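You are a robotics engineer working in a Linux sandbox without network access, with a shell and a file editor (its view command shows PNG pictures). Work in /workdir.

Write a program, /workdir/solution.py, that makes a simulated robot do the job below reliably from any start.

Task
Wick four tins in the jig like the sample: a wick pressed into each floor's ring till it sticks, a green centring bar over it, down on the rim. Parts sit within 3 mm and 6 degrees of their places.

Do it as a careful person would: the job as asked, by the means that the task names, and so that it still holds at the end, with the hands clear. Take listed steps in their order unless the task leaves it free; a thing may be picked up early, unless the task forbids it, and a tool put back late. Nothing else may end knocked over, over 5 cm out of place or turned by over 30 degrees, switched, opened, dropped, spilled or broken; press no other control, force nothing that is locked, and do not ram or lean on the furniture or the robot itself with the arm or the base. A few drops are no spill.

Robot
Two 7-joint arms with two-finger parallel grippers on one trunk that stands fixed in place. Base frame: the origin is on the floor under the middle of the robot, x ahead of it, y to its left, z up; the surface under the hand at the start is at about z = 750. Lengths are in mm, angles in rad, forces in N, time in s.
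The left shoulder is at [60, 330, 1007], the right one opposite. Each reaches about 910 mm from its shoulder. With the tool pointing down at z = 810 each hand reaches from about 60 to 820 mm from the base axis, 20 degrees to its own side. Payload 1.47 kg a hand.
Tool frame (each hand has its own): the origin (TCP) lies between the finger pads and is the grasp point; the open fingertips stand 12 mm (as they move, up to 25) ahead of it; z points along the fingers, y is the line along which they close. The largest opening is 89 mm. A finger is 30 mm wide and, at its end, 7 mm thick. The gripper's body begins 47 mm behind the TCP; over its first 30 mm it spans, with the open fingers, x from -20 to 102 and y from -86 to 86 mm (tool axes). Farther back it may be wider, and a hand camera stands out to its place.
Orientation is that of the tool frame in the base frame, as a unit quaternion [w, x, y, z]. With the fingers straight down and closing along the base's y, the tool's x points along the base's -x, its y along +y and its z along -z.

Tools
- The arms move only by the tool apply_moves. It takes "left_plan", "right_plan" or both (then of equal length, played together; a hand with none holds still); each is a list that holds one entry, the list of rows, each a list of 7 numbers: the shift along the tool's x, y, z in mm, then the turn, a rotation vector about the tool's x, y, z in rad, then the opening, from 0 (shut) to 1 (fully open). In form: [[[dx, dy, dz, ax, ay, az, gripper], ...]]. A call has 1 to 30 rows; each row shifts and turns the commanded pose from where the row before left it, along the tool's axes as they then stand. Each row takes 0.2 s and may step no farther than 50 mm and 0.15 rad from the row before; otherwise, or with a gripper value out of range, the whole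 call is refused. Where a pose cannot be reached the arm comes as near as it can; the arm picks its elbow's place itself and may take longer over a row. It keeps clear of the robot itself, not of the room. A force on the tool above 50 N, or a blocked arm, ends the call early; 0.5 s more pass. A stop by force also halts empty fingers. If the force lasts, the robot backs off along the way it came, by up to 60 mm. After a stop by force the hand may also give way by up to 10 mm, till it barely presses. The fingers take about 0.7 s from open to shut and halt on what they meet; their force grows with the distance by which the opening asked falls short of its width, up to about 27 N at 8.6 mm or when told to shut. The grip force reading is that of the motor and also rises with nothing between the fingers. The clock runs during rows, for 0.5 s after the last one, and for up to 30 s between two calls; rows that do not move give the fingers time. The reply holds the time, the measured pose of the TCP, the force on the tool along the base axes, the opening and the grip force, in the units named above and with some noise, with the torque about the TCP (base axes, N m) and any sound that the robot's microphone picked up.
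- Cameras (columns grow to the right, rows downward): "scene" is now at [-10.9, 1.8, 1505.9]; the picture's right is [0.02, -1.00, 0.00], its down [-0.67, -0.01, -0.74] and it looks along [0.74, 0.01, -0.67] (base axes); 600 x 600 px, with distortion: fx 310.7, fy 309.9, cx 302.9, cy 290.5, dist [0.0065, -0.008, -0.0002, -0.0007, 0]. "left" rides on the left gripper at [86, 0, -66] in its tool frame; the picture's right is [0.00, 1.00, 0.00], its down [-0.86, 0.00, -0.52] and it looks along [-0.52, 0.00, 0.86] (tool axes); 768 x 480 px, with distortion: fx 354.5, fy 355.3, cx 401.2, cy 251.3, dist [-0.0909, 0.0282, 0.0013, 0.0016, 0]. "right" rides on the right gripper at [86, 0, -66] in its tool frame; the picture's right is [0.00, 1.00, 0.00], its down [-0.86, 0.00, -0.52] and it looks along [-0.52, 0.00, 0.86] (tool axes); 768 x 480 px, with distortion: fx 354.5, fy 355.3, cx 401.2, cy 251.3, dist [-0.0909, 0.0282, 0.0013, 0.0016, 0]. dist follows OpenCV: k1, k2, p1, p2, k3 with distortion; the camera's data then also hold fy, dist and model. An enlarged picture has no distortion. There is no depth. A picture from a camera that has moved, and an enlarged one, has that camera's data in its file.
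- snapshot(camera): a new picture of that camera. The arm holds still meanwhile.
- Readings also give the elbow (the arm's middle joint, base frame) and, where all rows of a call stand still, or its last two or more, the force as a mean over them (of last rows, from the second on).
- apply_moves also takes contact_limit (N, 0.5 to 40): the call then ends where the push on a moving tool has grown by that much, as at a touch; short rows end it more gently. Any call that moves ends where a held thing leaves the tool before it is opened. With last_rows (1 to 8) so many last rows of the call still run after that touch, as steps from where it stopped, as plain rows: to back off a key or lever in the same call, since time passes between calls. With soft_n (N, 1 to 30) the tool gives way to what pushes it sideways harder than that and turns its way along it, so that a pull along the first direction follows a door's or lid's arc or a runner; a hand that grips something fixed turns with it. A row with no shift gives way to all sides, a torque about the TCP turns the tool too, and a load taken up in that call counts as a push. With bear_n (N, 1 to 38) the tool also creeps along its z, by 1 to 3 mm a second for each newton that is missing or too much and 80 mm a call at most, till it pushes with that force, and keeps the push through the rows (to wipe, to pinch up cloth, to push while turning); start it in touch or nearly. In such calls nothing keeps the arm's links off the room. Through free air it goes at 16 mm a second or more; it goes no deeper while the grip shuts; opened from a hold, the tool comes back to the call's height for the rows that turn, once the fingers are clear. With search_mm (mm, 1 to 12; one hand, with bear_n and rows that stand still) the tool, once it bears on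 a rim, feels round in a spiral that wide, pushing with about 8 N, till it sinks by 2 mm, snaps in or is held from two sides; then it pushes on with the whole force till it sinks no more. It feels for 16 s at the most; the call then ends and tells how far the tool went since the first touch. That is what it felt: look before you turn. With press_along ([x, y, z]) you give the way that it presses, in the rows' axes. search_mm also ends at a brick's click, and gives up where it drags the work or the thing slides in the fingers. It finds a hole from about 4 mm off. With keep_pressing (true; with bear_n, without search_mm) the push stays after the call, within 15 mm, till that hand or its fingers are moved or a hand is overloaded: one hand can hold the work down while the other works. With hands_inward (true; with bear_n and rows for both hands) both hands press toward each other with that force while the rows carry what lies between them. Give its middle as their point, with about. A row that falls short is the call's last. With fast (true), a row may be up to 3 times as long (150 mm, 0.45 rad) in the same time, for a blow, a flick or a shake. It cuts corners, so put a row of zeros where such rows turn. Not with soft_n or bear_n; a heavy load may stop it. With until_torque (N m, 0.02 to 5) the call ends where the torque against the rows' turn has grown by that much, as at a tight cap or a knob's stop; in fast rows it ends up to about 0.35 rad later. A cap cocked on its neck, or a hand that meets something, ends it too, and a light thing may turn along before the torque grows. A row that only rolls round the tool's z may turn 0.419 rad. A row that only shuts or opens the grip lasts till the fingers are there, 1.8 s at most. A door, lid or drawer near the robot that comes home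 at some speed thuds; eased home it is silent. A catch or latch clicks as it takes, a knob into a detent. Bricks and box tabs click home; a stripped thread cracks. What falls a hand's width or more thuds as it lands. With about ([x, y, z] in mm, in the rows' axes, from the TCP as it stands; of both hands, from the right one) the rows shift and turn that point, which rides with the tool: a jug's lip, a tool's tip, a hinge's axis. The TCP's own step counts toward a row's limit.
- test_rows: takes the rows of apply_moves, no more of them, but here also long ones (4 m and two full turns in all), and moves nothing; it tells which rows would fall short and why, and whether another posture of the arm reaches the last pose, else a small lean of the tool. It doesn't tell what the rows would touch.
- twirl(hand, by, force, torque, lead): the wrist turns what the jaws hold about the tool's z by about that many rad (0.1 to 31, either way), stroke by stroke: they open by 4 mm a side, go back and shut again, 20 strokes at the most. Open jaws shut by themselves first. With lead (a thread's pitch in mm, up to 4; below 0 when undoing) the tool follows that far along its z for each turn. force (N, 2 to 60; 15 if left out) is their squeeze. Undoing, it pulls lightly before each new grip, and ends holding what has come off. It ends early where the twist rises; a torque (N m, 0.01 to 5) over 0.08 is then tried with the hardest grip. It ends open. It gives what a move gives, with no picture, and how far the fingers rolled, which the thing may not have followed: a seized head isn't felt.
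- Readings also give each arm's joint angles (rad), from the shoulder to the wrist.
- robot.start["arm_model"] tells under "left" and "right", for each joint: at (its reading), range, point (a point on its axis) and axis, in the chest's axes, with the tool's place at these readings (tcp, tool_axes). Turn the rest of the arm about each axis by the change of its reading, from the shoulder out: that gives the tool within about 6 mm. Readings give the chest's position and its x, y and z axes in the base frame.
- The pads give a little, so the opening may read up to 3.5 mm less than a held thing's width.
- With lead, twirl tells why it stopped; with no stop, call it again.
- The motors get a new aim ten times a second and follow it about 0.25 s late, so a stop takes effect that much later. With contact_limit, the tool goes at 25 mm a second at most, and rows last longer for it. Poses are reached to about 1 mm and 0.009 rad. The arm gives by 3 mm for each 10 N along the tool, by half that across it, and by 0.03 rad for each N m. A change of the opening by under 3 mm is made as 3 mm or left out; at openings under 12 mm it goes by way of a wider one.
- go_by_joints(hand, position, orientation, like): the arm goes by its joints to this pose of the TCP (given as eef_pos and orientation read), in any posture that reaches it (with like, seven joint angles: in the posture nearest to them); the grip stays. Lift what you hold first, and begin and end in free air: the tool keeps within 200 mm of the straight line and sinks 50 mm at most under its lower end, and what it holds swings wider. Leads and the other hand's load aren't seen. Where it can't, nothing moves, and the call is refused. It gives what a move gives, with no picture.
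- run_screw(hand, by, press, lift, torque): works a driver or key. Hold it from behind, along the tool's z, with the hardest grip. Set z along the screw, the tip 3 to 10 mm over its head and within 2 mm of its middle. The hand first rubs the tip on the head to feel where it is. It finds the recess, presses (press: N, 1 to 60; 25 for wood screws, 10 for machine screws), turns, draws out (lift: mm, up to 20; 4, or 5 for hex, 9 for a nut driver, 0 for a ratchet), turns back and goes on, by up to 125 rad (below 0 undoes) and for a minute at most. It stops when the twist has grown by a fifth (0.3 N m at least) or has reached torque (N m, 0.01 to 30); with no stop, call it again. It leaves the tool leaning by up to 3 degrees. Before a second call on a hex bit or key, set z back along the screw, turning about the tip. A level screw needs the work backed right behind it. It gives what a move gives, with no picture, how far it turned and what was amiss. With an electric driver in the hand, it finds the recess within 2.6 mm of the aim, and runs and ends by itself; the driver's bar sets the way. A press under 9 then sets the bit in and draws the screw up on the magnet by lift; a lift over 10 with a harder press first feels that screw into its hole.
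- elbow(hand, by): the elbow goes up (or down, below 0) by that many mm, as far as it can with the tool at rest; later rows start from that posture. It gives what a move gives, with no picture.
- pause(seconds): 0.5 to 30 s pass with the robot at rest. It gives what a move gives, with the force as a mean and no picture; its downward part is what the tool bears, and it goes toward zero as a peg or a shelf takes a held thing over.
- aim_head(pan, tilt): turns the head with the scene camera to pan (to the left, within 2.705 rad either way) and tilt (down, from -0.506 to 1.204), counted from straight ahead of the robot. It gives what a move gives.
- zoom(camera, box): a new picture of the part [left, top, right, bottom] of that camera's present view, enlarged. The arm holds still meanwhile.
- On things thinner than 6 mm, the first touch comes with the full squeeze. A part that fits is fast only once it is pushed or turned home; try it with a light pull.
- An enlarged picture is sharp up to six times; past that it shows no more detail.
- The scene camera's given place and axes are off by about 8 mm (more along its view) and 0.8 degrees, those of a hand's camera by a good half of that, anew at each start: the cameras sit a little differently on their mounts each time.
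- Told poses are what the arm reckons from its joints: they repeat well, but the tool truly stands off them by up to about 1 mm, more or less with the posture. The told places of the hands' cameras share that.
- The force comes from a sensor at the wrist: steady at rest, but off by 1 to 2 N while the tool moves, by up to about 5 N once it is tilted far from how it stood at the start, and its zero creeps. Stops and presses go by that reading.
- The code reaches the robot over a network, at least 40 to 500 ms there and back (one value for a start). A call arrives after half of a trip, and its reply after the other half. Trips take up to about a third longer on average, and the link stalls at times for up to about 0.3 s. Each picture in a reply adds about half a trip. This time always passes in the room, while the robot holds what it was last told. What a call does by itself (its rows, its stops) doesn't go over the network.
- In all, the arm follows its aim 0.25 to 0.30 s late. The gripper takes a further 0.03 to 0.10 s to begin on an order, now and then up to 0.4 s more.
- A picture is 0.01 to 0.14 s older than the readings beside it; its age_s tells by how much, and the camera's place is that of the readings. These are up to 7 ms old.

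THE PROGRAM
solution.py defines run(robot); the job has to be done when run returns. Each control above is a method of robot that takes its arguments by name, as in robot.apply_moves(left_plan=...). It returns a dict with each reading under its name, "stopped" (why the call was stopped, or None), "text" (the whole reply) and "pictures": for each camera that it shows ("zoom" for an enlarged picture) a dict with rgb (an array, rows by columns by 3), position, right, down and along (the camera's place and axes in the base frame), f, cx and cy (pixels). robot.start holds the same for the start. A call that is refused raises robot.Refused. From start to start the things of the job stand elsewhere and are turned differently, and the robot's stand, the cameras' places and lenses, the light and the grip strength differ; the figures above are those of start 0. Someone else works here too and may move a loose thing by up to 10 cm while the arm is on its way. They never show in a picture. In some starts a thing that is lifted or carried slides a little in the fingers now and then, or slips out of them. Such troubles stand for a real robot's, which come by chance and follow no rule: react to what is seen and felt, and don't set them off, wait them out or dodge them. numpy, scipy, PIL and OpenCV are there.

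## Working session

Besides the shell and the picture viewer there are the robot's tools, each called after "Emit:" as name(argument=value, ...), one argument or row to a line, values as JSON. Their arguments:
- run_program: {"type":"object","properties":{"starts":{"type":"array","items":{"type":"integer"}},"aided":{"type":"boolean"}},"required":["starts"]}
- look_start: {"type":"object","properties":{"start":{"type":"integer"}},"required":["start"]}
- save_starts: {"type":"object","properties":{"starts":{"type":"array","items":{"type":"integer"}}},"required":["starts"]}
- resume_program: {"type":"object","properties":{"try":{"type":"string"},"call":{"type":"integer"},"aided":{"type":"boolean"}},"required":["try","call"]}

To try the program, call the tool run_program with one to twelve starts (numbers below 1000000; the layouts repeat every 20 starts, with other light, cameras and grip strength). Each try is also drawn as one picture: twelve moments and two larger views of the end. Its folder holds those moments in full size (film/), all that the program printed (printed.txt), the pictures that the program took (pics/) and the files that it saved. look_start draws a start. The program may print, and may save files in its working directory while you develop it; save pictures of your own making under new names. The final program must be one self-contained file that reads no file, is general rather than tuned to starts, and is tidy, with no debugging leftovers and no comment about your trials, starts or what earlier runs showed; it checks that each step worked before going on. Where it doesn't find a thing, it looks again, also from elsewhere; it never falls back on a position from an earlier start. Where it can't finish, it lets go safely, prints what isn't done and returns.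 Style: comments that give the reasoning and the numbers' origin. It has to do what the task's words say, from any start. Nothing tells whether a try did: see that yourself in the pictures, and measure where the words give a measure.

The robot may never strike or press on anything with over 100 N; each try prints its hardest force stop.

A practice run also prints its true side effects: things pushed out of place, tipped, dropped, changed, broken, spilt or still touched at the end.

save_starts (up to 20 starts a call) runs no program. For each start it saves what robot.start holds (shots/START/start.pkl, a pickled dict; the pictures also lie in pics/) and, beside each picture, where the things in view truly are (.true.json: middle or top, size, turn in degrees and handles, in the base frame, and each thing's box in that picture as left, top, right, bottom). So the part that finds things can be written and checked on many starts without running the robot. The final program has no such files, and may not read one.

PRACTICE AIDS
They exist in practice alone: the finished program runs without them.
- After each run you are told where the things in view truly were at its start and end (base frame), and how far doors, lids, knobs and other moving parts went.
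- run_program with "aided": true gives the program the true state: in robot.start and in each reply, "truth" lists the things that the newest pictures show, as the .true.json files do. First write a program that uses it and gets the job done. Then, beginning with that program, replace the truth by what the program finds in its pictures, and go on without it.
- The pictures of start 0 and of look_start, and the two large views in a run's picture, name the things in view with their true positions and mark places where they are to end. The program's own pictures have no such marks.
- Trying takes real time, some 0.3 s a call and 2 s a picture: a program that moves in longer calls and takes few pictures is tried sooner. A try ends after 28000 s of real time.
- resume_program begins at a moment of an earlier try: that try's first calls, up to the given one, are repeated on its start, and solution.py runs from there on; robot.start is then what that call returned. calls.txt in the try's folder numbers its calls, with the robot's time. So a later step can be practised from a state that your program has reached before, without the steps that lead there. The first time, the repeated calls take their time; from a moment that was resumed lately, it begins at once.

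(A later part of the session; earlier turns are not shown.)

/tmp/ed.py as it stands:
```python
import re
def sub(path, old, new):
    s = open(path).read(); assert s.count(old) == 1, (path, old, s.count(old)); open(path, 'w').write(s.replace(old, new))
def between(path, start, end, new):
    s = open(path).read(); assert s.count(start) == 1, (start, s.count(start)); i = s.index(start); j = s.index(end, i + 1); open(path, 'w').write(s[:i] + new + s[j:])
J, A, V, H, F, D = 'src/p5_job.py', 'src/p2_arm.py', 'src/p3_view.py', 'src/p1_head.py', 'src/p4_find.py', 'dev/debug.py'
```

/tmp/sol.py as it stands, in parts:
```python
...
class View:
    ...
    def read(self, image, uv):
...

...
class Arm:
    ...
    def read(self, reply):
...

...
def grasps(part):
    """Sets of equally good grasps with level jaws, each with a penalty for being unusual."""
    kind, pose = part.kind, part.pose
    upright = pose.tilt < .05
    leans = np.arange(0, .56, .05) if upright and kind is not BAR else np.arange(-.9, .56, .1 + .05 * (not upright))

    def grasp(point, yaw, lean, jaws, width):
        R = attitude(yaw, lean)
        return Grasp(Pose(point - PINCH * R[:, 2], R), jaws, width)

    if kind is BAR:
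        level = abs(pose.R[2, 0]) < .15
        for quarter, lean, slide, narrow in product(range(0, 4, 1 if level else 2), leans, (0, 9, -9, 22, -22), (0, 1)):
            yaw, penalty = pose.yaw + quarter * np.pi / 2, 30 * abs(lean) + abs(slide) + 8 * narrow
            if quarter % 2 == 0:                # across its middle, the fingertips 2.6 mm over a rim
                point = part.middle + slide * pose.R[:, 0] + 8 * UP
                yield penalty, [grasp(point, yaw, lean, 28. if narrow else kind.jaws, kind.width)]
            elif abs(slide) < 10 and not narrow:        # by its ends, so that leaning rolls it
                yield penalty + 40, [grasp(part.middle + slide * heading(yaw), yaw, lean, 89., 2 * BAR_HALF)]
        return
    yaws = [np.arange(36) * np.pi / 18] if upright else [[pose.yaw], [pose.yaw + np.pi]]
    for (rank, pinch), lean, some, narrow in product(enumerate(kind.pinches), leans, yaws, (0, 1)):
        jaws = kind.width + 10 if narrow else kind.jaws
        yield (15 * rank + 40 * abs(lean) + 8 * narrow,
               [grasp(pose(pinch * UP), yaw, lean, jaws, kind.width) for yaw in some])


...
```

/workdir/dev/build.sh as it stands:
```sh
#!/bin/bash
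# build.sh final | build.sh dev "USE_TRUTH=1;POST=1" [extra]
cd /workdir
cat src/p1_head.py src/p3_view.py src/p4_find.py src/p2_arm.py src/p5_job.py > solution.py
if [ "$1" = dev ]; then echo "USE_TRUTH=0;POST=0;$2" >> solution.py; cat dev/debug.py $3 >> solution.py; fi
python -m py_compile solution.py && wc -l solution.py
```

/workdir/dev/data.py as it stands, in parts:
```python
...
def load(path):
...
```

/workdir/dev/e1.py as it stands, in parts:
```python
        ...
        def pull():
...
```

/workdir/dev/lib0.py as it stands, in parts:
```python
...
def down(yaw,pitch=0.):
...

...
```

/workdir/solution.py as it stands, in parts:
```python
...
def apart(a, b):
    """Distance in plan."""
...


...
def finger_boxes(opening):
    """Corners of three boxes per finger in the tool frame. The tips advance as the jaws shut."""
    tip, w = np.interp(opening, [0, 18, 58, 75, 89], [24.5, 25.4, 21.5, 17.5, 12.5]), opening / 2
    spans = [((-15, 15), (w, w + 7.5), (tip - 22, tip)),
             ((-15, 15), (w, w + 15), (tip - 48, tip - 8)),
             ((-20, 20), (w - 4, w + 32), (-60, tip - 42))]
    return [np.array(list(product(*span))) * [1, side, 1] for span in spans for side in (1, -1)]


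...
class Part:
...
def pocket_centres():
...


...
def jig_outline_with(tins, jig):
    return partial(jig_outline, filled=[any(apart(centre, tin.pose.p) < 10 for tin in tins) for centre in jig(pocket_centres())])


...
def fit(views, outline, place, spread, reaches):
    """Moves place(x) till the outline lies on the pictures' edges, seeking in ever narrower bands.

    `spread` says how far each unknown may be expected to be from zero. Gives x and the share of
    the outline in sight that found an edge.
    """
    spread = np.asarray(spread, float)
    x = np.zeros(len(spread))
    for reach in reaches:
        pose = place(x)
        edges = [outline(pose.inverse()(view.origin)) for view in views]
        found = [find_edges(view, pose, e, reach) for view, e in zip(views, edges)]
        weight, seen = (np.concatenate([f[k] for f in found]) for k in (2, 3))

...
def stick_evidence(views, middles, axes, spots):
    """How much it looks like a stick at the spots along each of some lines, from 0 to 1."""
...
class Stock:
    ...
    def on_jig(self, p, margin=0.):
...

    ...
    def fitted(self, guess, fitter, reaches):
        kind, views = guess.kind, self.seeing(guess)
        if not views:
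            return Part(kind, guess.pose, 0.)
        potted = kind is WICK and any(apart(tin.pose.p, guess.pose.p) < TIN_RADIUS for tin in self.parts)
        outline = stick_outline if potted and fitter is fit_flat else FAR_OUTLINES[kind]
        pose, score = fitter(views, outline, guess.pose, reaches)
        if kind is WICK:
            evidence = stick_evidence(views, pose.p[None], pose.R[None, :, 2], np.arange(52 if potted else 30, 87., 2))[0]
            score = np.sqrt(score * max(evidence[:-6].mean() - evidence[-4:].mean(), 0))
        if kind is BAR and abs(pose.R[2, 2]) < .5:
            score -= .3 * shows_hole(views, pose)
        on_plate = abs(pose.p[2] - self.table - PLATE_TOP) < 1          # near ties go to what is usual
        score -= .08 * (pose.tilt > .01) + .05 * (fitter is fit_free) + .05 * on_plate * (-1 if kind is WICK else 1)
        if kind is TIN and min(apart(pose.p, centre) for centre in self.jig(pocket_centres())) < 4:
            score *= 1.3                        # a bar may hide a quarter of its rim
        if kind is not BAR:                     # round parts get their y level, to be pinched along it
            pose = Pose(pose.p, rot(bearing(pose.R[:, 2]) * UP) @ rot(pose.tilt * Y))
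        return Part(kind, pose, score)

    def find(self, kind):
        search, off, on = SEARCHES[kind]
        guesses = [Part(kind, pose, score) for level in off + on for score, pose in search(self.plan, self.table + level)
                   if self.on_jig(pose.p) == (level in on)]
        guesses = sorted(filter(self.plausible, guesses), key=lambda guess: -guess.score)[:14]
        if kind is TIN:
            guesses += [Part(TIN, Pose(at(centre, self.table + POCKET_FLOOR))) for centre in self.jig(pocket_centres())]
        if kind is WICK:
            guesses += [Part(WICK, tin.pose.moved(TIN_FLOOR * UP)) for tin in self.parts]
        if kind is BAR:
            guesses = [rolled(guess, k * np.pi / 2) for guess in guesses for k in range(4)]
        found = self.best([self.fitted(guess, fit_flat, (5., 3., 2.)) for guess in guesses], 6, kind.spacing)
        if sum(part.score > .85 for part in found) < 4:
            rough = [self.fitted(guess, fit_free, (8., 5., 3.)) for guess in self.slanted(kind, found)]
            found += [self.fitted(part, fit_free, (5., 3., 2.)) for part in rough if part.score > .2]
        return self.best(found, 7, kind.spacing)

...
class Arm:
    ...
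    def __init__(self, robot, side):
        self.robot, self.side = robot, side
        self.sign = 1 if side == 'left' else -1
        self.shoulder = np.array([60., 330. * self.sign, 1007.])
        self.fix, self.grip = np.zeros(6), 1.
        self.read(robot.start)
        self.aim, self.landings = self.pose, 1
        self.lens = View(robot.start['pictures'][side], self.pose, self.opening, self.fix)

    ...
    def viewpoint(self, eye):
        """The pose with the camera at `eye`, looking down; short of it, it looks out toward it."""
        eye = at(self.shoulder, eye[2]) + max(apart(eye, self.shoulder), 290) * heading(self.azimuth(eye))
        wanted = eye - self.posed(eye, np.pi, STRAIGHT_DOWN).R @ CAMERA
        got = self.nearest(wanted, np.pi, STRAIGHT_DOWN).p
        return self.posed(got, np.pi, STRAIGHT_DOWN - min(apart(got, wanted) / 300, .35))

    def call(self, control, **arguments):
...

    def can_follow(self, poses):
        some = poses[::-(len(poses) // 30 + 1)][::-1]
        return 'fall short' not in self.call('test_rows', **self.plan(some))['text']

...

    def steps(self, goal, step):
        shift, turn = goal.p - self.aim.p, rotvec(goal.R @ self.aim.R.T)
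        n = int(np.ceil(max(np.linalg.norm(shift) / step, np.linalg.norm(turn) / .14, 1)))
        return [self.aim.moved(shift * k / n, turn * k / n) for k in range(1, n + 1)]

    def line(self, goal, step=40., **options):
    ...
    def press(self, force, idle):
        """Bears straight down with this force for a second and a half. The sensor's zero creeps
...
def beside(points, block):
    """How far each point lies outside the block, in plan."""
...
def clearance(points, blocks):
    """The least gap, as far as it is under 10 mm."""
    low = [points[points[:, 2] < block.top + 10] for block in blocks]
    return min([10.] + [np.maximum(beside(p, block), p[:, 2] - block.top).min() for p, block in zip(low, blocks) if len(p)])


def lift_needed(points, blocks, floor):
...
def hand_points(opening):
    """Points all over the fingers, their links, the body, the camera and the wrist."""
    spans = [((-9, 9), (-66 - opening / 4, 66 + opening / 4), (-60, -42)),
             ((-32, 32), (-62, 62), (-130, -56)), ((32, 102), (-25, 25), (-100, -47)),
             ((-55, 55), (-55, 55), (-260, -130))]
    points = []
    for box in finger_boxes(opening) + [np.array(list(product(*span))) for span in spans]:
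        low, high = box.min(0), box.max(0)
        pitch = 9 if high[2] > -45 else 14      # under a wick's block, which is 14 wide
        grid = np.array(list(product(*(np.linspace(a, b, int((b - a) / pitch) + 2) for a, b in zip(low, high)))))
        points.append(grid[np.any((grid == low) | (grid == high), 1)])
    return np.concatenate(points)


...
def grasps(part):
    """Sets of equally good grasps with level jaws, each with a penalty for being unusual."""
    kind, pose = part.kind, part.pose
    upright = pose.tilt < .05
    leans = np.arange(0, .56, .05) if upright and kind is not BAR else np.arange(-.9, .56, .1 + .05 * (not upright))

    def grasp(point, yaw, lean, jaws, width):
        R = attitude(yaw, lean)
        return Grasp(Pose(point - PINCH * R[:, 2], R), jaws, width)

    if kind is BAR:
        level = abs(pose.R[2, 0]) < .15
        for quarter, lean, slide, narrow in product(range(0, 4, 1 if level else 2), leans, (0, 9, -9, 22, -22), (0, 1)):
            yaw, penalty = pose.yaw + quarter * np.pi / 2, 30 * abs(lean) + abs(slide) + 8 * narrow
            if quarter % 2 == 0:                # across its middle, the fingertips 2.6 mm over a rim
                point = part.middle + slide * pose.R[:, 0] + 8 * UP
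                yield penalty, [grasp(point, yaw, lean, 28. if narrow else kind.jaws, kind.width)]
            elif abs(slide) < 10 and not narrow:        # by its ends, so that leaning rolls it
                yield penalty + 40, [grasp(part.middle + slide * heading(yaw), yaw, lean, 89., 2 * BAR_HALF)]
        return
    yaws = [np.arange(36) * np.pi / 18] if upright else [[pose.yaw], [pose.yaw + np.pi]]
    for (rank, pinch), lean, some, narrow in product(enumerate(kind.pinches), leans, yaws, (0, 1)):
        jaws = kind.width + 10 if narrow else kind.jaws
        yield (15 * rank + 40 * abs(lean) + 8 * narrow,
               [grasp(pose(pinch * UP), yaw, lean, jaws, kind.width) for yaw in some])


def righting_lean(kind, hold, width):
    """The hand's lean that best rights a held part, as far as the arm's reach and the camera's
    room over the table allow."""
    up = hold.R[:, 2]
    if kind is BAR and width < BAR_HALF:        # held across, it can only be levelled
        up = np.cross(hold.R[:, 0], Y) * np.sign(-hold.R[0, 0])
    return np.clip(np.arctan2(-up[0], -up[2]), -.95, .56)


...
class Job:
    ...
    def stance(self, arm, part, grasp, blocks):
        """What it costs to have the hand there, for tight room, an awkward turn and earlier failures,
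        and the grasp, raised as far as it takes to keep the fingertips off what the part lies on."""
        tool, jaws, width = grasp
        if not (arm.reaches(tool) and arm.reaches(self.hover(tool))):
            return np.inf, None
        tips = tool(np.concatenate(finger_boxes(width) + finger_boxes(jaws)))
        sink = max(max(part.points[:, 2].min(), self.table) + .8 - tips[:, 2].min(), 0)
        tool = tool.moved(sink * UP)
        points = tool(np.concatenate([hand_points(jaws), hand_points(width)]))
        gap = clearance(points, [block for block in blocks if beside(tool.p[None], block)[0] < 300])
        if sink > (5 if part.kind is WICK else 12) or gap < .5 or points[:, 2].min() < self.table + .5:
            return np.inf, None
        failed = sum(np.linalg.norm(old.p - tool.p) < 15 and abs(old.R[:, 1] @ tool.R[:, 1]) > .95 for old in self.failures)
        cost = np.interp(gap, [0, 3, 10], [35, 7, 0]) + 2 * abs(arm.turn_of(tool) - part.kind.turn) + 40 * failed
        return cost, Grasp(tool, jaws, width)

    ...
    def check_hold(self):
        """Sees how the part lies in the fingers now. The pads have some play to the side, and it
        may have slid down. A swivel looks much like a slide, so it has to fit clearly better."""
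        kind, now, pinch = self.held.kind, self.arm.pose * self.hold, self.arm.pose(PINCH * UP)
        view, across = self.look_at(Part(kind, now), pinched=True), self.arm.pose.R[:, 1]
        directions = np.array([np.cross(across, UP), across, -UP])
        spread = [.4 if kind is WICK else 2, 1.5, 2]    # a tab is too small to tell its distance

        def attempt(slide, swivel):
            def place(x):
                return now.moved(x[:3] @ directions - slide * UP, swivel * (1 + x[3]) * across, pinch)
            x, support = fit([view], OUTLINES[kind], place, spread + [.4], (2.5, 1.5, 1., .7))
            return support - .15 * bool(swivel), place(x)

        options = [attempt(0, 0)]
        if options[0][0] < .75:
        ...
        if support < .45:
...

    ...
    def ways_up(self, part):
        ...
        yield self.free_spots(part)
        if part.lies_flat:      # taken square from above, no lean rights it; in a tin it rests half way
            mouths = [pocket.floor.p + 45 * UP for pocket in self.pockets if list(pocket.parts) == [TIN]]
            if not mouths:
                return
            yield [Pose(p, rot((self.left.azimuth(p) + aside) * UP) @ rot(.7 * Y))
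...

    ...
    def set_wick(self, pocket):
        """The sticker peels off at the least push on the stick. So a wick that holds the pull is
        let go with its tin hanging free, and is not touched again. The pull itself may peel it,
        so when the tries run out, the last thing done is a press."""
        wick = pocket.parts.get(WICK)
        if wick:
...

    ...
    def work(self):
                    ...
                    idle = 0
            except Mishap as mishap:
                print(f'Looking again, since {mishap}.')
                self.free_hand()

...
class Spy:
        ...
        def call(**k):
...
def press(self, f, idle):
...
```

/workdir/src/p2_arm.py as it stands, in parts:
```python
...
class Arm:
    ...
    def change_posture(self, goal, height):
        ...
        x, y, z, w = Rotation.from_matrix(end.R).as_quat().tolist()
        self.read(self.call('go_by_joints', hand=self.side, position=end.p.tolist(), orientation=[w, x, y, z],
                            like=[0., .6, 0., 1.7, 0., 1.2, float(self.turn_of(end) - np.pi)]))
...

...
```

```bash
cd /workdir; awk '/^choose_grasp wick.*left/{p=1} /^free_hand|^shift/{p=0} p' runs/071_start18/log.txt | grep -v PIC | sed -E 's/ M=\[[^]]*\]//; s/ J=\[[^]]*\]//' | cut -c1-180 | head -44; ls /tmp/ed.py /tmp/x18.py
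```

```text
choose_grasp wick (0.0s): left [604.9 379.  774. ] turn 0.89 lean 0.00 jaws 22.0 goal [567.1 237.3 805.2]
    #415 r t=1388.3 n=30 at=[229.8, -558.7, 1083.2] F=[-0.1, 0.1, 0.7] op=0.0 tl=[4, -7]  
    #417 l t=1392.0 n=14 at=[604.5, 379.5, 876.9] F=[0.0, -0.2, -0.6] op=21.9 tl=[-12, 1]  
measure wick where it was (0.0s): [wick [580.9 342.9 754.1] tilt 91.6 err [ 2.   2.5 -1. ] truetilt 95] x=[2.3  2.83 0.01] sup=0.62
    #419 l t=1393.2 n=1 at=[606.4, 382.2, 862.4] F=[0.2, -0.3, -0.8] op=21.9 tl=[-11, 3]  
    #420 l t=1397.8 n=5 at=[606.5, 382.5, 775.3] F=[-0.5, -0.7, 0.1] op=21.9 tl=[-11, 3] {'contact_limit': 5} stopped in row 5 (left hand): the force on the tool changed by as much
measure wick between the fingers (0.0s): [wick [578.7 339.5 754.1] tilt 91.6 err [-0.1 -1.  -1. ] truetilt 95] x=[-2.22 -3.43 -0.01] sup=0.82
    #422 l t=1399.1 n=2 at=[604.2, 378.6, 775.2] F=[0.0, -0.5, -0.5] op=21.9 tl=[-11, 3]  
    #423 l t=1400.2 n=2 at=[604.2, 378.7, 775.2] F=[-0.4, -0.7, -0.5] op=21.9 tl=[-11, 3]  
    #424 l t=1401.2 n=2 at=[604.6, 378.8, 775.2] F=[0.1, -0.6, -0.5] op=21.9 tl=[-11, 3]  
approach wick (0.1s): 
    #425 l t=1402.3 n=1 at=[604.5, 378.8, 775.3] F=[0.0, -0.4, -0.1] op=2.4 tl=[-11, 3]  
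    #427 l t=1403.7 n=1 at=[605.1, 378.4, 800.3] F=[0.2, -0.3, -0.4] op=2.4 tl=[-11, 3]  
    #429 l t=1406.7 n=11 at=[578.4, 244.9, 899.5] F=[-0.5, 1.6, -0.9] op=2.4 tl=[627, 462]  
    #430 l t=1407.8 n=28 at=[578.5, 245.0, 893.4] F=[-0.5, 1.5, -0.3] op=0.0 tl=[627, 462] {'contact_limit': 3.0} stopped in row 4 (left hand): the held thing left the tool; the co
!! put_down: the left arm stopped in row 4 (left hand): the held thing left the tool x=[-2.22 -3.43 -0.01] sup=0.82
!! shift wick: the left arm stopped in row 4 (left hand): the held thing left the tool x=[-2.22 -3.43 -0.01] sup=0.82
    #431 l t=1408.7 n=1 at=[578.3, 244.9, 892.9] F=[-0.5, 1.7, -0.9] op=0.0 tl=[627, 462]  
choose_grasp wick (0.0s): left [652.3 324.8 774.3] turn 0.90 lean 0.00 jaws 22.0 goal [567.2 237.2 805.2]
    #497 r t=1536.3 n=30 at=[228.7, -558.1, 1083.3] F=[0.0, 0.0, 0.6] op=0.0 tl=[8, -6]  
    #499 l t=1541.1 n=16 at=[652.8, 325.5, 877.8] F=[0.0, -0.3, -0.5] op=21.9 tl=[-1, 2]  
measure wick where it was (0.0s): [wick [681.9 361.3 755.3] tilt 93.7 err [ 0.1  0.8 -1.1] truetilt 95] x=[0.15 0.06 0.  ] sup=0.86
    #501 l t=1542.3 n=1 at=[652.1, 325.3, 862.7] F=[0.0, -0.6, -0.5] op=21.9 tl=[-1, 2]  
    #502 l t=1546.9 n=5 at=[652.7, 325.6, 775.3] F=[-0.1, 0.0, 0.0] op=21.9 tl=[-1, 2] {'contact_limit': 5} stopped in row 5 (left hand): the force on the tool changed by as much a
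measure wick between the fingers (0.0s): [wick [682.2 361.9 755.3] tilt 93.7 err [ 0.3  1.5 -1.1] truetilt 95] x=[ 0.3   0.58 -0.  ] sup=0.69
approach wick (0.1s): 
    #504 l t=1548.4 n=1 at=[652.6, 325.6, 775.3] F=[0.0, -0.1, -0.5] op=2.4 tl=[-1, 2]  
    #506 l t=1550.6 n=2 at=[652.3, 324.5, 812.5] F=[0.0, 0.0, -0.3] op=2.4 tl=[-1, 2]  
    #508 l t=1554.8 n=17 at=[573.8, 228.0, 898.4] F=[-2.0, 1.1, -1.2] op=2.4 tl=[446, -670]  
    #509 l t=1561.0 n=28 at=[574.5, 227.4, 843.8] F=[-1.5, 1.0, -1.3] op=2.4 tl=[445, -670] {'contact_limit': 3.0} 
    #510 l t=1562.1 n=1 at=[574.5, 227.4, 843.9] F=[-1.7, 1.1, -1.3] op=15.9 tl=[445, -670]  
    #511 l t=1563.3 n=3 at=[573.9, 228.0, 893.1] F=[-1.6, 0.7, -1.8] op=15.9 tl=[447, -669]  
put_down (0.2s): 
/tmp/ed.py
/tmp/x18.py
```

```bash
cd /workdir; python - <<'E'
exec(open('/tmp/ed.py').read())
sub(J, '''    for (rank, pinch), lean, some, narrow in product(enumerate(kind.pinches), leans, yaws, (0, 1)):
''', '''    pinches = sorted(kind.pinches) if part.lies_flat else kind.pinches  # its tab props the stick up
    for (rank, pinch), lean, some, narrow in product(enumerate(pinches), leans, yaws, (0, 1)):
''')
E
dev/build.sh final; cp solution.py /tmp/sol.py; timeout 200 python /tmp/t35b.py wick 0 40 | tail -1; awk 'length>110{print FILENAME": "FNR": "length}' src/*.py; python - <<'E'
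import ast,re,collections
s=open('/workdir/solution.py').read(); t=ast.parse(s)
names=[]
for n in ast.walk(t):
    if isinstance(n,(ast.FunctionDef,ast.ClassDef)): names.append(n.name)
    if isinstance(n,ast.Name) and isinstance(n.ctx,ast.Store): names.append(n.id)
    if isinstance(n,ast.Attribute) and isinstance(n.ctx,ast.Store): names.append(n.attr)
    if isinstance(n,ast.alias): names.append((n.asname or n.name).split('.')[0])
    if isinstance(n,ast.arg): names.append(n.arg)
loads=collections.Counter([n.id for n in ast.walk(t) if isinstance(n,ast.Name) and isinstance(n.ctx,ast.Load)]+[n.attr for n in ast.walk(t) if isinstance(n,ast.Attribute) and isinstance(n.ctx,ast.Load)])
print('unused',sorted({n for n in names if not loads[n]}))
for f in ast.walk(t):
    if isinstance(f,ast.FunctionDef):
        st={n.id for n in ast.walk(f) if isinstance(n,ast.Name) and isinstance(n.ctx,ast.Store)}|{a.arg for a in f.args.args}
        ld={n.id for n in ast.walk(f) if isinstance(n,ast.Name) and isinstance(n.ctx,ast.Load)}
        if st-ld-{'_','self'}: print(f.name,st-ld-{'_','self'})
E
```

```text
1687 solution.py
wick {'T-1L!': 19, '-': 4, 'U-1L!': 2, 'T+1L!': 13, 'U+1L!': 2}
src/p2_arm.py: 63: 113
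src/p2_arm.py: 84: 115
src/p2_arm.py: 214: 124
src/p2_arm.py: 219: 115
src/p2_arm.py: 233: 113
src/p3_view.py: 61: 117
src/p3_view.py: 62: 112
src/p3_view.py: 70: 111
src/p3_view.py: 89: 113
src/p3_view.py: 146: 129
src/p3_view.py: 219: 119
src/p4_find.py: 25: 111
src/p4_find.py: 29: 113
src/p4_find.py: 84: 111
src/p4_find.py: 131: 113
src/p4_find.py: 167: 120
src/p4_find.py: 168: 119
src/p4_find.py: 206: 122
src/p4_find.py: 211: 116
src/p4_find.py: 220: 121
src/p4_find.py: 224: 120
src/p4_find.py: 240: 111
src/p4_find.py: 241: 118
src/p5_job.py: 13: 114
src/p5_job.py: 32: 116
src/p5_job.py: 40: 120
src/p5_job.py: 121: 111
src/p5_job.py: 164: 124
src/p5_job.py: 165: 113
src/p5_job.py: 170: 120
src/p5_job.py: 279: 112
src/p5_job.py: 515: 111
src/p5_job.py: 669: 115
unused ['_', '__call__', '__init__', '__mul__']
tin_outline {'eye'}
```

```bash
cd /workdir; python - <<'E'
exec(open('/tmp/ed.py').read())
sub(A, '''    return min([10.] + [np.maximum(beside(p, block), p[:, 2] - block.top).min() for p, block in zip(low, blocks) if len(p)])
''', '''    return min([10.] + [np.maximum(beside(p, block), p[:, 2] - block.top).min()
                        for p, block in zip(low, blocks) if len(p)])
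''')
sub(V, '''    return partial(jig_outline, filled=[any(apart(centre, tin.pose.p) < 10 for tin in tins) for centre in jig(pocket_centres())])
''', '''    filled = [any(apart(centre, tin.pose.p) < 10 for tin in tins) for centre in jig(pocket_centres())]
    return partial(jig_outline, filled=filled)
''')
sub(F, '''            evidence = stick_evidence(views, pose.p[None], pose.R[None, :, 2], np.arange(52 if potted else 30, 87., 2))[0]
''', '''            spots = np.arange(52 if potted else 30, 87., 2)             # the last four lie past the tip
            evidence = stick_evidence(views, pose.p[None], pose.R[None, :, 2], spots)[0]
''')
sub(F, '''        guesses = [Part(kind, pose, score) for level in off + on for score, pose in search(self.plan, self.table + level)
                   if self.on_jig(pose.p) == (level in on)]
''', '''        guesses = [Part(kind, pose, score) for level in off + on
                   for score, pose in search(self.plan, self.table + level) if self.on_jig(pose.p) == (level in on)]
''')
sub(J, '''        failed = sum(np.linalg.norm(old.p - tool.p) < 15 and abs(old.R[:, 1] @ tool.R[:, 1]) > .95 for old in self.failures)
''', '''        failed = sum(np.linalg.norm(old.p - tool.p) < 15 and abs(old.R[:, 1] @ tool.R[:, 1]) > .95
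                     for old in self.failures)
''')
sub(J, '''            except Mishap as mishap:
                print(f'Looking again, since {mishap}.')
''', '''            except (Mishap, ValueError) as mishap:      # ValueError: a picture with nothing to measure
                print(f'Looking again: {mishap}.')
''')
sub(J, '''        """The sticker peels off at the least push on the stick. So a wick that holds the pull is
        let go with its tin hanging free, and is not touched again. The pull itself may peel it,
        so when the tries run out, the last thing done is a press."""''', '''        """Presses a wick in, or takes hold of one that stands in its ring, and tries it by a pull.

        The sticker peels off at the least push on the stick, so a wick that holds is let go with
        its tin hanging free. The pull itself may peel it, so if the tries run out, the last thing
        done is a press.
        """''')
sub(H, '''    """Corners of three boxes per finger in the tool frame. The tips advance as the jaws shut."""''',
 '''    """Corners of three boxes per finger in the tool frame: 30 mm wide and 7 mm thick at the end, as
    the robot's data say, and thicker farther back. The tips advance as the jaws shut."""''')
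sub(A, '''    """Points all over the fingers, their links, the body, the camera and the wrist."""''',
 '''    """Points all over the fingers, their links, the body, the camera and the wrist. The spans, in
    tool axes, come from the robot's data and from its pictures."""''')
sub(A, '''    def steps(self, goal, step):
''', '''    def steps(self, goal, step):
        """Poses along the straight line. A row may go 50 mm and 0.15 rad at most."""
''')
sub(A, '''    def can_follow(self, poses):
''', '''    def can_follow(self, poses):
        """A long way is thinned out to the 30 rows of one call."""
''')
sub(A, "self.shoulder = np.array([60., 330. * self.sign, 1007.])", "self.shoulder = np.array([60., 330. * self.sign, 1007.])     # from the robot's data")
sub(A, '''        """The pose with the camera at `eye`, looking down; short of it, it looks out toward it."""''',
'''        """The pose with the camera at `eye`, looking down; short of it, it looks out toward it.
        Within 290 mm of the shoulder the elbow would be folded to its end."""''')
sub(J, '''    """The hand's lean that best rights a held part, as far as the arm's reach and the camera's
    room over the table allow."""''', '''    """The hand's lean that best rights a held part. Past -0.95 the wrist comes near the table,
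    and past 0.56 the camera does."""''')
sub(J, '''    """Sets of equally good grasps with level jaws, each with a penalty for being unusual."""''',
'''    """Sets of equally good grasps with level jaws, each with a penalty for being unusual. Costs
    only rank the choices: 35 is as bad as grazing a neighbour."""''')
sub(V, '''    `spread` says how far each unknown may be expected to be from zero. Gives x and the share of
    the outline in sight that found an edge.
''', '''    `spread` says how far each unknown may be expected to be from zero. Gives x and the support:
    the share of the outline in sight that found an edge. Stray edges make up less than 0.3.
''')
sub(J, '''        may have slid down. A swivel looks much like a slide, so it has to fit clearly better."""''',
'''        may have slid down. A swivel looks much like a slide, so it has to fit clearly better, and
        with so many ways tried, chance alone gives a support of 0.3."""''')
sub(J, '''        if part.lies_flat:      # taken square from above, no lean rights it; in a tin it rests half way
            mouths =''', '''        if part.lies_flat:
            # It has to be taken square from above, and no lean of the hand then rights it. Tilted
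            # by 0.7 and let go with its tab just inside an empty tin, it comes to lean on the rim.
            mouths =''')
E
dev/build.sh final; awk 'length>120{print FILENAME": "FNR": "length}' src/*.py; grep -n -i -E "start [0-9]|trial|earlier run|debug|TODO|open\(" solution.py; sed -n '/    def approach/,/    def hand_for/p;/    def work/,$p' solution.py
```

```text
1703 solution.py
    def approach(self, part, grasp):
        """Comes down round the part with open fingers, gently, in case something has been moved."""
        arm, relative = self.arm, part.pose.inverse() * grasp.tool

        def fresh(*how):
            yaw = part.pose.yaw
            self.measure(part, *how)
            if part.kind is not BAR and part.pose.tilt < .05:   # a round thing's turn means nothing
                part.pose = part.pose.moved(0, (yaw - part.pose.yaw) * UP)
            return part.pose * relative

        arm.grip = grasp.jaws / 89
        self.travel(self.hover(grasp.tool))
        if arm.wound_up():
            with suppress(Mishap):
                arm.change_posture(arm.aim, self.table + SWING_HEIGHT)
        tool = fresh('where it was', 7.)
        arm.line(Pose(at(tool.p, arm.aim.p[2] - 15), tool.R))
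        feel = 3. * part.lies_flat              # so thin a stick is caught only with the tips on the table
        if arm.line(tool.moved(-feel * UP), 20., contact_limit=5) or feel:
            if arm.pose.p[2] > tool.p[2] + 3.5:
                raise Mishap(f'the hand met something on its way to the {part.kind.name}')
            relative = part.pose.inverse() * Pose(at(tool.p, arm.pose.p[2]), tool.R)
        if not self.tins_round(part):
            tool = fresh('between the fingers', 4., True)
        if apart(tool.p, arm.pose.p) > 1.5:
            arm.settle(tool)

    def close_on(self, part, width):
        """Shuts the fingers, and notes the part's pose in the tool frame: they centre and square it."""
        arm = self.arm
        arm.jaws(0.)
        if abs(arm.opening - width) > min(4, width / 2):
            raise Mishap(f'the fingers missed the {part.kind.name}')
        hold = arm.pose.inverse() * part.pose
        axis, flank = hold.R[:, 2], hold.R[:, np.argmax(np.abs(hold.R[1]))]
        across = flank * np.sign(flank[1]) if part.kind is BAR else unit(Y - axis[1] * axis)
        hold = hold.moved(0, rotvec(swing_onto(across, Y)), PINCH * UP)
        self.held, self.hold = part, hold.moved(-Part(part.kind, hold).middle[1] * Y)

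    def pick(self, part, grasp):
        self.failures.append(grasp.tool)
        self.approach(part, grasp)
        self.close_on(part, grasp.width)
        self.failures.pop()

    def hand_for(self, foot):
    def work(self):
        """Each round begins with a fresh look, so the last one checks the finished job."""
        steps, idle = {TIN: self.set_tin, WICK: self.set_wick, BAR: self.set_bar}, 0
        for number in range(ROUNDS):
            try:
                if not self.jig:
                    self.find_and_calibrate()
                self.take_stock(number)
                if not self.steps_left() or idle == 2:
                    return
                if any(map(self.shift, self.strays())):
                    continue
                idle += 1
                for kind, pocket in self.steps_left():
                    if self.can_do(kind, pocket):
                        idle = 0
                        steps[kind](pocket)
                if idle and any(map(self.shift, self.crowding())):
                    idle = 0
            except (Mishap, ValueError) as mishap:      # ValueError: a picture with nothing to measure
                print(f'Looking again: {mishap}.')
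                self.free_hand()

    def report(self):
        left = [f'{kind.name} {self.pockets.index(pocket) + 1}' for kind, pocket in self.steps_left()]
        print('Not done: ' + ', '.join(left) if left else 'All four tins are wicked.')
        for number, pocket in enumerate(self.pockets, 1):
            if pocket.done(WICK) and not pocket.tested:
                print(f'Wick {number} is pressed in, but has not held a pull.')


def run(robot):
    job = Job(robot)
    job.work()
    job.report()
```

```bash
cd /workdir; dev/build.sh final; cp solution.py dev/cand1.py; rm -rf dev/src_c1; cp -r src dev/src_c1
```

```text
1703 solution.py
```

Emit:
run_program(
  starts=[120,132,155,179],
)

```text
start 120: the program ran to its end; ended at 1062 s after 759 calls; force stops 0; side effects: none; picture: runs/072_start120/film.png
truly, at the start (base frame, mm): wicking jig middle [640.0, 64.0, 761.0], turned 88.0 degrees; candle tin middle [636.0, 417.0, 771.0], turned 94.0 degrees; tabbed wick middle [645.0, -91.0, 796.0], turned -88.0 degrees; centring bar middle [461.0, -145.0, 758.0], turned 171.0 degrees; candle tin middle [478.0, 111.0, 771.0], turned 57.0 degrees; tabbed wick middle [647.0, -129.0, 796.0], turned -88.0 degrees; centring bar middle [472.0, -35.0, 758.0], turned -126.0 degrees; candle tin middle [517.0, 328.0, 771.0], turned 172.0 degrees; tabbed wick middle [648.0, -167.0, 796.0], turned -88.0 degrees; centring bar middle [564.0, -127.0, 758.0], turned 89.0 degrees; candle tin middle [504.0, 221.0, 771.0], turned -168.0 degrees; tabbed wick middle [649.0, -205.0, 796.0], turned -88.0 degrees; centring bar middle [565.0, -260.0, 758.0], turned 82.0 degrees; wick plate middle [644.0, -148.0, 754.0], turned -88.0 degrees
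truly, at the end (base frame, mm): wicking jig middle [640.0, 64.0, 761.0], turned 88.0 degrees; candle tin middle [688.0, 109.0, 783.0], turned 73.0 degrees; tabbed wick middle [688.0, 109.0, 803.0], turned -59.0 degrees; centring bar middle [685.0, 16.0, 806.0], turned -92.0 degrees; candle tin middle [590.0, 18.0, 783.0], turned 50.0 degrees; centring bar middle [689.0, 109.0, 806.0], turned -92.0 degrees; candle tin middle [593.0, 113.0, 783.0], turned 152.0 degrees; tabbed wick middle [685.0, 15.0, 803.0], turned -58.0 degrees; centring bar middle [593.0, 114.0, 806.0], turned 88.0 degrees; candle tin middle [685.0, 15.0, 783.0], turned 178.0 degrees; tabbed wick middle [590.0, 18.0, 803.0], turned -52.0 degrees; centring bar middle [590.0, 18.0, 806.0], turned 88.0 degrees; wick plate middle [645.0, -146.0, 754.0], turned -88.0 degrees; metal sheet middle [829.0, -188.0, 751.0], turned -93.0 degrees; candle jar middle [889.0, -101.0, 798.0], turned -20.0 degrees
Looking again: the bar does not go down on the rim.
All four tins are wicked.

start 132: the program ran to its end; ended at 678 s after 610 calls; force stops 0; side effects: none; picture: runs/072_start132/film.png
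truly, at the start (base frame, mm): wicking jig middle [565.0, 190.0, 761.0], turned -90.0 degrees; candle tin middle [406.0, 382.0, 771.0], turned 55.0 degrees; tabbed wick middle [537.0, -29.0, 796.0], turned -117.0 degrees; centring bar middle [387.0, 76.0, 758.0], turned 58.0 degrees; candle tin middle [516.0, 495.0, 771.0], turned 4.0 degrees; tabbed wick middle [520.0, -63.0, 796.0], turned -117.0 degrees; centring bar middle [399.0, 228.0, 758.0], turned -63.0 degrees; candle tin middle [572.0, 361.0, 771.0], turned 144.0 degrees; tabbed wick middle [503.0, -97.0, 796.0], turned -117.0 degrees; centring bar middle [498.0, 53.0, 758.0], turned 27.0 degrees; candle tin middle [420.0, 521.0, 771.0], turned -68.0 degrees; tabbed wick middle [486.0, -131.0, 796.0], turned -117.0 degrees; centring bar middle [412.0, -149.0, 758.0], turned -85.0 degrees; wick plate middle [508.0, -79.0, 754.0], turned -117.0 degrees; metal sheet middle [779.0, -88.0, 751.0], turned -93.0 degrees
truly, at the end (base frame, mm): wicking jig middle [565.0, 190.0, 761.0], turned -90.0 degrees; candle tin middle [517.0, 142.0, 783.0], turned 35.0 degrees; centring bar middle [613.0, 142.0, 806.0], turned 90.0 degrees; candle tin middle [518.0, 237.0, 783.0], turned -35.0 degrees; centring bar middle [612.0, 237.0, 806.0], turned -90.0 degrees; candle tin middle [612.0, 142.0, 783.0], turned 125.0 degrees; tabbed wick middle [612.0, 142.0, 803.0], turned -145.0 degrees; centring bar middle [518.0, 237.0, 806.0], turned 90.0 degrees; candle tin middle [612.0, 237.0, 783.0], turned -108.0 degrees; tabbed wick middle [518.0, 142.0, 803.0], turned -88.0 degrees; centring bar middle [517.0, 142.0, 806.0], turned -91.0 degrees; wick plate middle [508.0, -79.0, 754.0], turned -116.0 degrees; metal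 sheet middle [779.0, -88.0, 751.0], turned -93.0 degrees; candle jar middle [839.0, -1.0, 798.0], turned -20.0 degrees; scent strip middle [924.0, -288.0, 750.0], turned 8.0 degrees
truly, parts that move: spray button slides from 0 (shut) to 4 (open) mm: -0 at the start, -0 to -0 on the way, -0 at the end
All four tins are wicked.

start 155: the program ran to its end; ended at 896 s after 767 calls; force stops 0; side effects: none; picture: runs/072_start155/film.png
truly, at the start (base frame, mm): wicking jig middle [513.0, 103.0, 761.0], turned 179.0 degrees; candle tin middle [445.0, 389.0, 771.0], turned 75.0 degrees; tabbed wick middle [590.0, -61.0, 796.0], turned -89.0 degrees; centring bar middle [472.0, -18.0, 758.0], turned 5.0 degrees; candle tin middle [500.0, 263.0, 771.0], turned -27.0 degrees; tabbed wick middle [591.0, -99.0, 796.0], turned -89.0 degrees; centring bar middle [446.0, -105.0, 758.0], turned 172.0 degrees; candle tin middle [555.0, 368.0, 771.0], turned -28.0 degrees; tabbed wick middle [591.0, -137.0, 796.0], turned -89.0 degrees; centring bar middle [523.0, -128.0, 758.0], turned -108.0 degrees; candle tin middle [553.0, 558.0, 771.0], turned -102.0 degrees; tabbed wick middle [592.0, -175.0, 796.0], turned -89.0 degrees; centring bar middle [419.0, -175.0, 758.0], turned 172.0 degrees; wick plate middle [588.0, -118.0, 754.0], turned -89.0 degrees
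truly, at the end (base frame, mm): wicking jig middle [513.0, 103.0, 761.0], turned 179.0 degrees; candle tin middle [559.0, 55.0, 783.0], turned 38.0 degrees; centring bar middle [561.0, 149.0, 806.0], turned 90.0 degrees; candle tin middle [464.0, 55.0, 783.0], turned -53.0 degrees; centring bar middle [466.0, 151.0, 806.0], turned -90.0 degrees; candle tin middle [466.0, 151.0, 783.0], turned -47.0 degrees; tabbed wick middle [559.0, 55.0, 803.0], turned -74.0 degrees; centring bar middle [560.0, 54.0, 806.0], turned -91.0 degrees; candle tin middle [561.0, 149.0, 783.0], turned -142.0 degrees; tabbed wick middle [465.0, 55.0, 803.0], turned -71.0 degrees; centring bar middle [464.0, 56.0, 806.0], turned -91.0 degrees; wick plate middle [587.0, -118.0, 754.0], turned -88.0 degrees; metal sheet middle [779.0, -138.0, 751.0], turned -93.0 degrees; candle jar middle [839.0, -51.0, 798.0], turned -20.0 degrees
Looking again: the wick does not bear on the floor of its tin.
All four tins are wicked.

start 179: the program ran to its end; ended at 767 s after 626 calls; force stops 0; side effects: none; picture: runs/072_start179/film.png
truly, at the start (base frame, mm): wicking jig middle [515.0, 140.0, 761.0], turned -90.0 degrees; candle tin middle [331.0, 216.0, 771.0], turned -157.0 degrees; tabbed wick middle [523.0, -27.0, 796.0], turned -89.0 degrees; centring bar middle [369.0, 104.0, 758.0], turned 113.0 degrees; candle tin middle [489.0, 405.0, 771.0], turned -144.0 degrees; tabbed wick middle [524.0, -65.0, 796.0], turned -89.0 degrees; centring bar middle [365.0, -165.0, 758.0], turned 75.0 degrees; candle tin middle [482.0, 306.0, 771.0], turned -73.0 degrees; tabbed wick middle [524.0, -103.0, 796.0], turned -89.0 degrees; centring bar middle [427.0, -119.0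, 758.0], turned 73.0 degrees; candle tin middle [393.0, 401.0, 771.0], turned 89.0 degrees; tabbed wick middle [525.0, -141.0, 796.0], turned -89.0 degrees; centring bar middle [404.0, -32.0, 758.0], turned 156.0 degrees; wick plate middle [521.0, -84.0, 754.0], turned -89.0 degrees; sample board middle [735.0, 157.0, 793.0], turned -94.0 degrees; metal sheet middle [729.0, -138.0, 751.0], turned -93.0 degrees
truly, at the end (base frame, mm): wicking jig middle [514.0, 140.0, 761.0], turned -90.0 degrees; candle tin middle [466.0, 93.0, 783.0], turned -162.0 degrees; tabbed wick middle [561.0, 187.0, 803.0], turned -135.0 degrees; centring bar middle [561.0, 187.0, 806.0], turned 90.0 degrees; candle tin middle [561.0, 187.0, 783.0], turned -172.0 degrees; centring bar middle [466.0, 93.0, 806.0], turned 89.0 degrees; candle tin middle [560.0, 92.0, 783.0], turned -100.0 degrees; tabbed wick middle [560.0, 92.0, 803.0], turned -134.0 degrees; centring bar middle [561.0, 92.0, 806.0], turned 88.0 degrees; candle tin middle [466.0, 188.0, 783.0], turned 63.0 degrees; tabbed wick middle [465.0, 93.0, 803.0], turned -75.0 degrees; centring bar middle [468.0, 189.0, 806.0], turned -90.0 degrees; wick plate middle [521.0, -83.0, 754.0], turned -89.0 degrees; metal sheet middle [729.0, -138.0, 751.0], turned -93.0 degrees; candle jar middle [789.0, -51.0, 798.0], turned -20.0 degrees; scent strip middle [874.0, -338.0, 750.0], turned 8.0 degrees
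truly, parts that move: spray button slides from 0 (shut) to 4 (open) mm: -0 at the start, -0 to -0 on the way, -0 at the end
All four tins are wicked.
```

```bash
ls /workdir/runs | tail -4
```

```text
072_start120
072_start132
072_start155
072_start179
```

View /workdir/runs/072_start179/film.png

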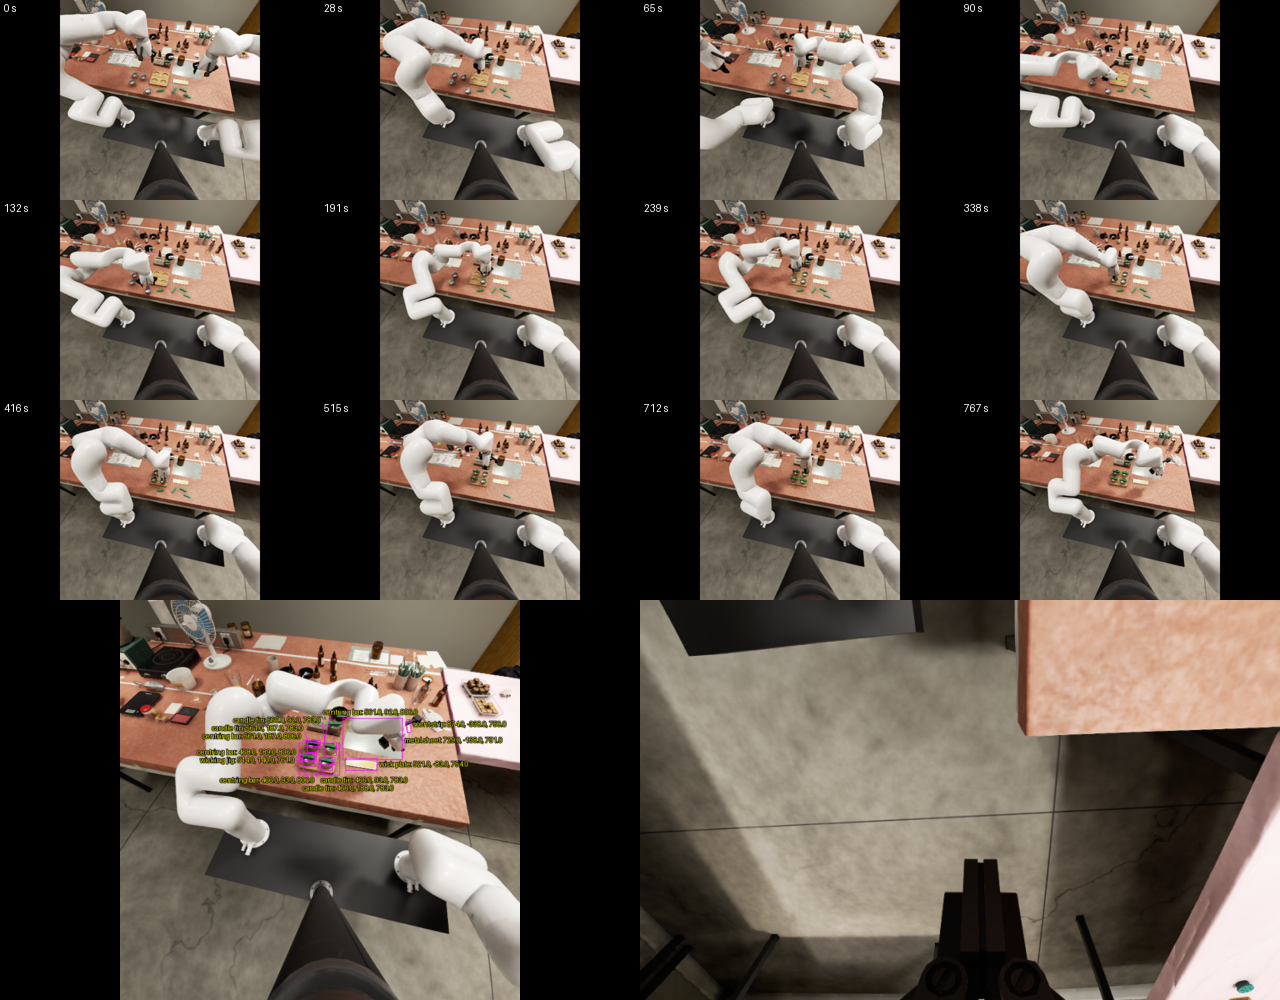

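```bash
cd /workdir; ls runs/072_start179 runs/072_start179/film; ls runs/072_start179/pics | sort -n | tail -4; cmp solution.py dev/cand1.py && echo same
```

```text
runs/072_start179:
calls.txt
film
film.png
pics
printed.txt
solution.py

runs/072_start179/film:
00_0s.png
01_28s.png
02_65s.png
03_90s.png
04_132s.png
05_191s.png
06_239s.png
07_338s.png
08_416s.png
09_515s.png
10_712s.png
11_767s.png
672_left.json
672_left.png
675_left.json
675_left.png
same
```

```bash
cd /workdir; cat > dev/ends.py <<'E'
"""python dev/ends.py OUT RUN...: the last close-up of each pocket, per run, plus the last view from above"""
import sys,glob,json,re,numpy as np,cv2
rows=[]
for run in sys.argv[2:]:
    fs=sorted(glob.glob(f'/workdir/runs/{run}/pics/*.json'),key=lambda f:int(re.search(r'/(\d+)_',f[f.rindex('/'):]).group(1)))
    zs=[f for f in fs if 'zoom' in f and 952<json.load(open(f))['position'][2]<968][-8:]
    tiles=[]
    for f in zs[1::2]:
        im=cv2.imread(f[:-5]+'.png'); h,w=im.shape[:2]; im=im[:,(w-h)//2:(w+h)//2]; tiles.append(cv2.resize(im,(300,300),interpolation=cv2.INTER_AREA))
    row=np.hstack(tiles); cv2.putText(row,run,(4,16),0,.55,(0,255,255),2); rows.append(row)
cv2.imwrite(sys.argv[1],np.vstack(rows))
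E
python dev/ends.py /tmp/ends1.png 072_start120 072_start132 072_start155 072_start179
```

```text
(no output)
```

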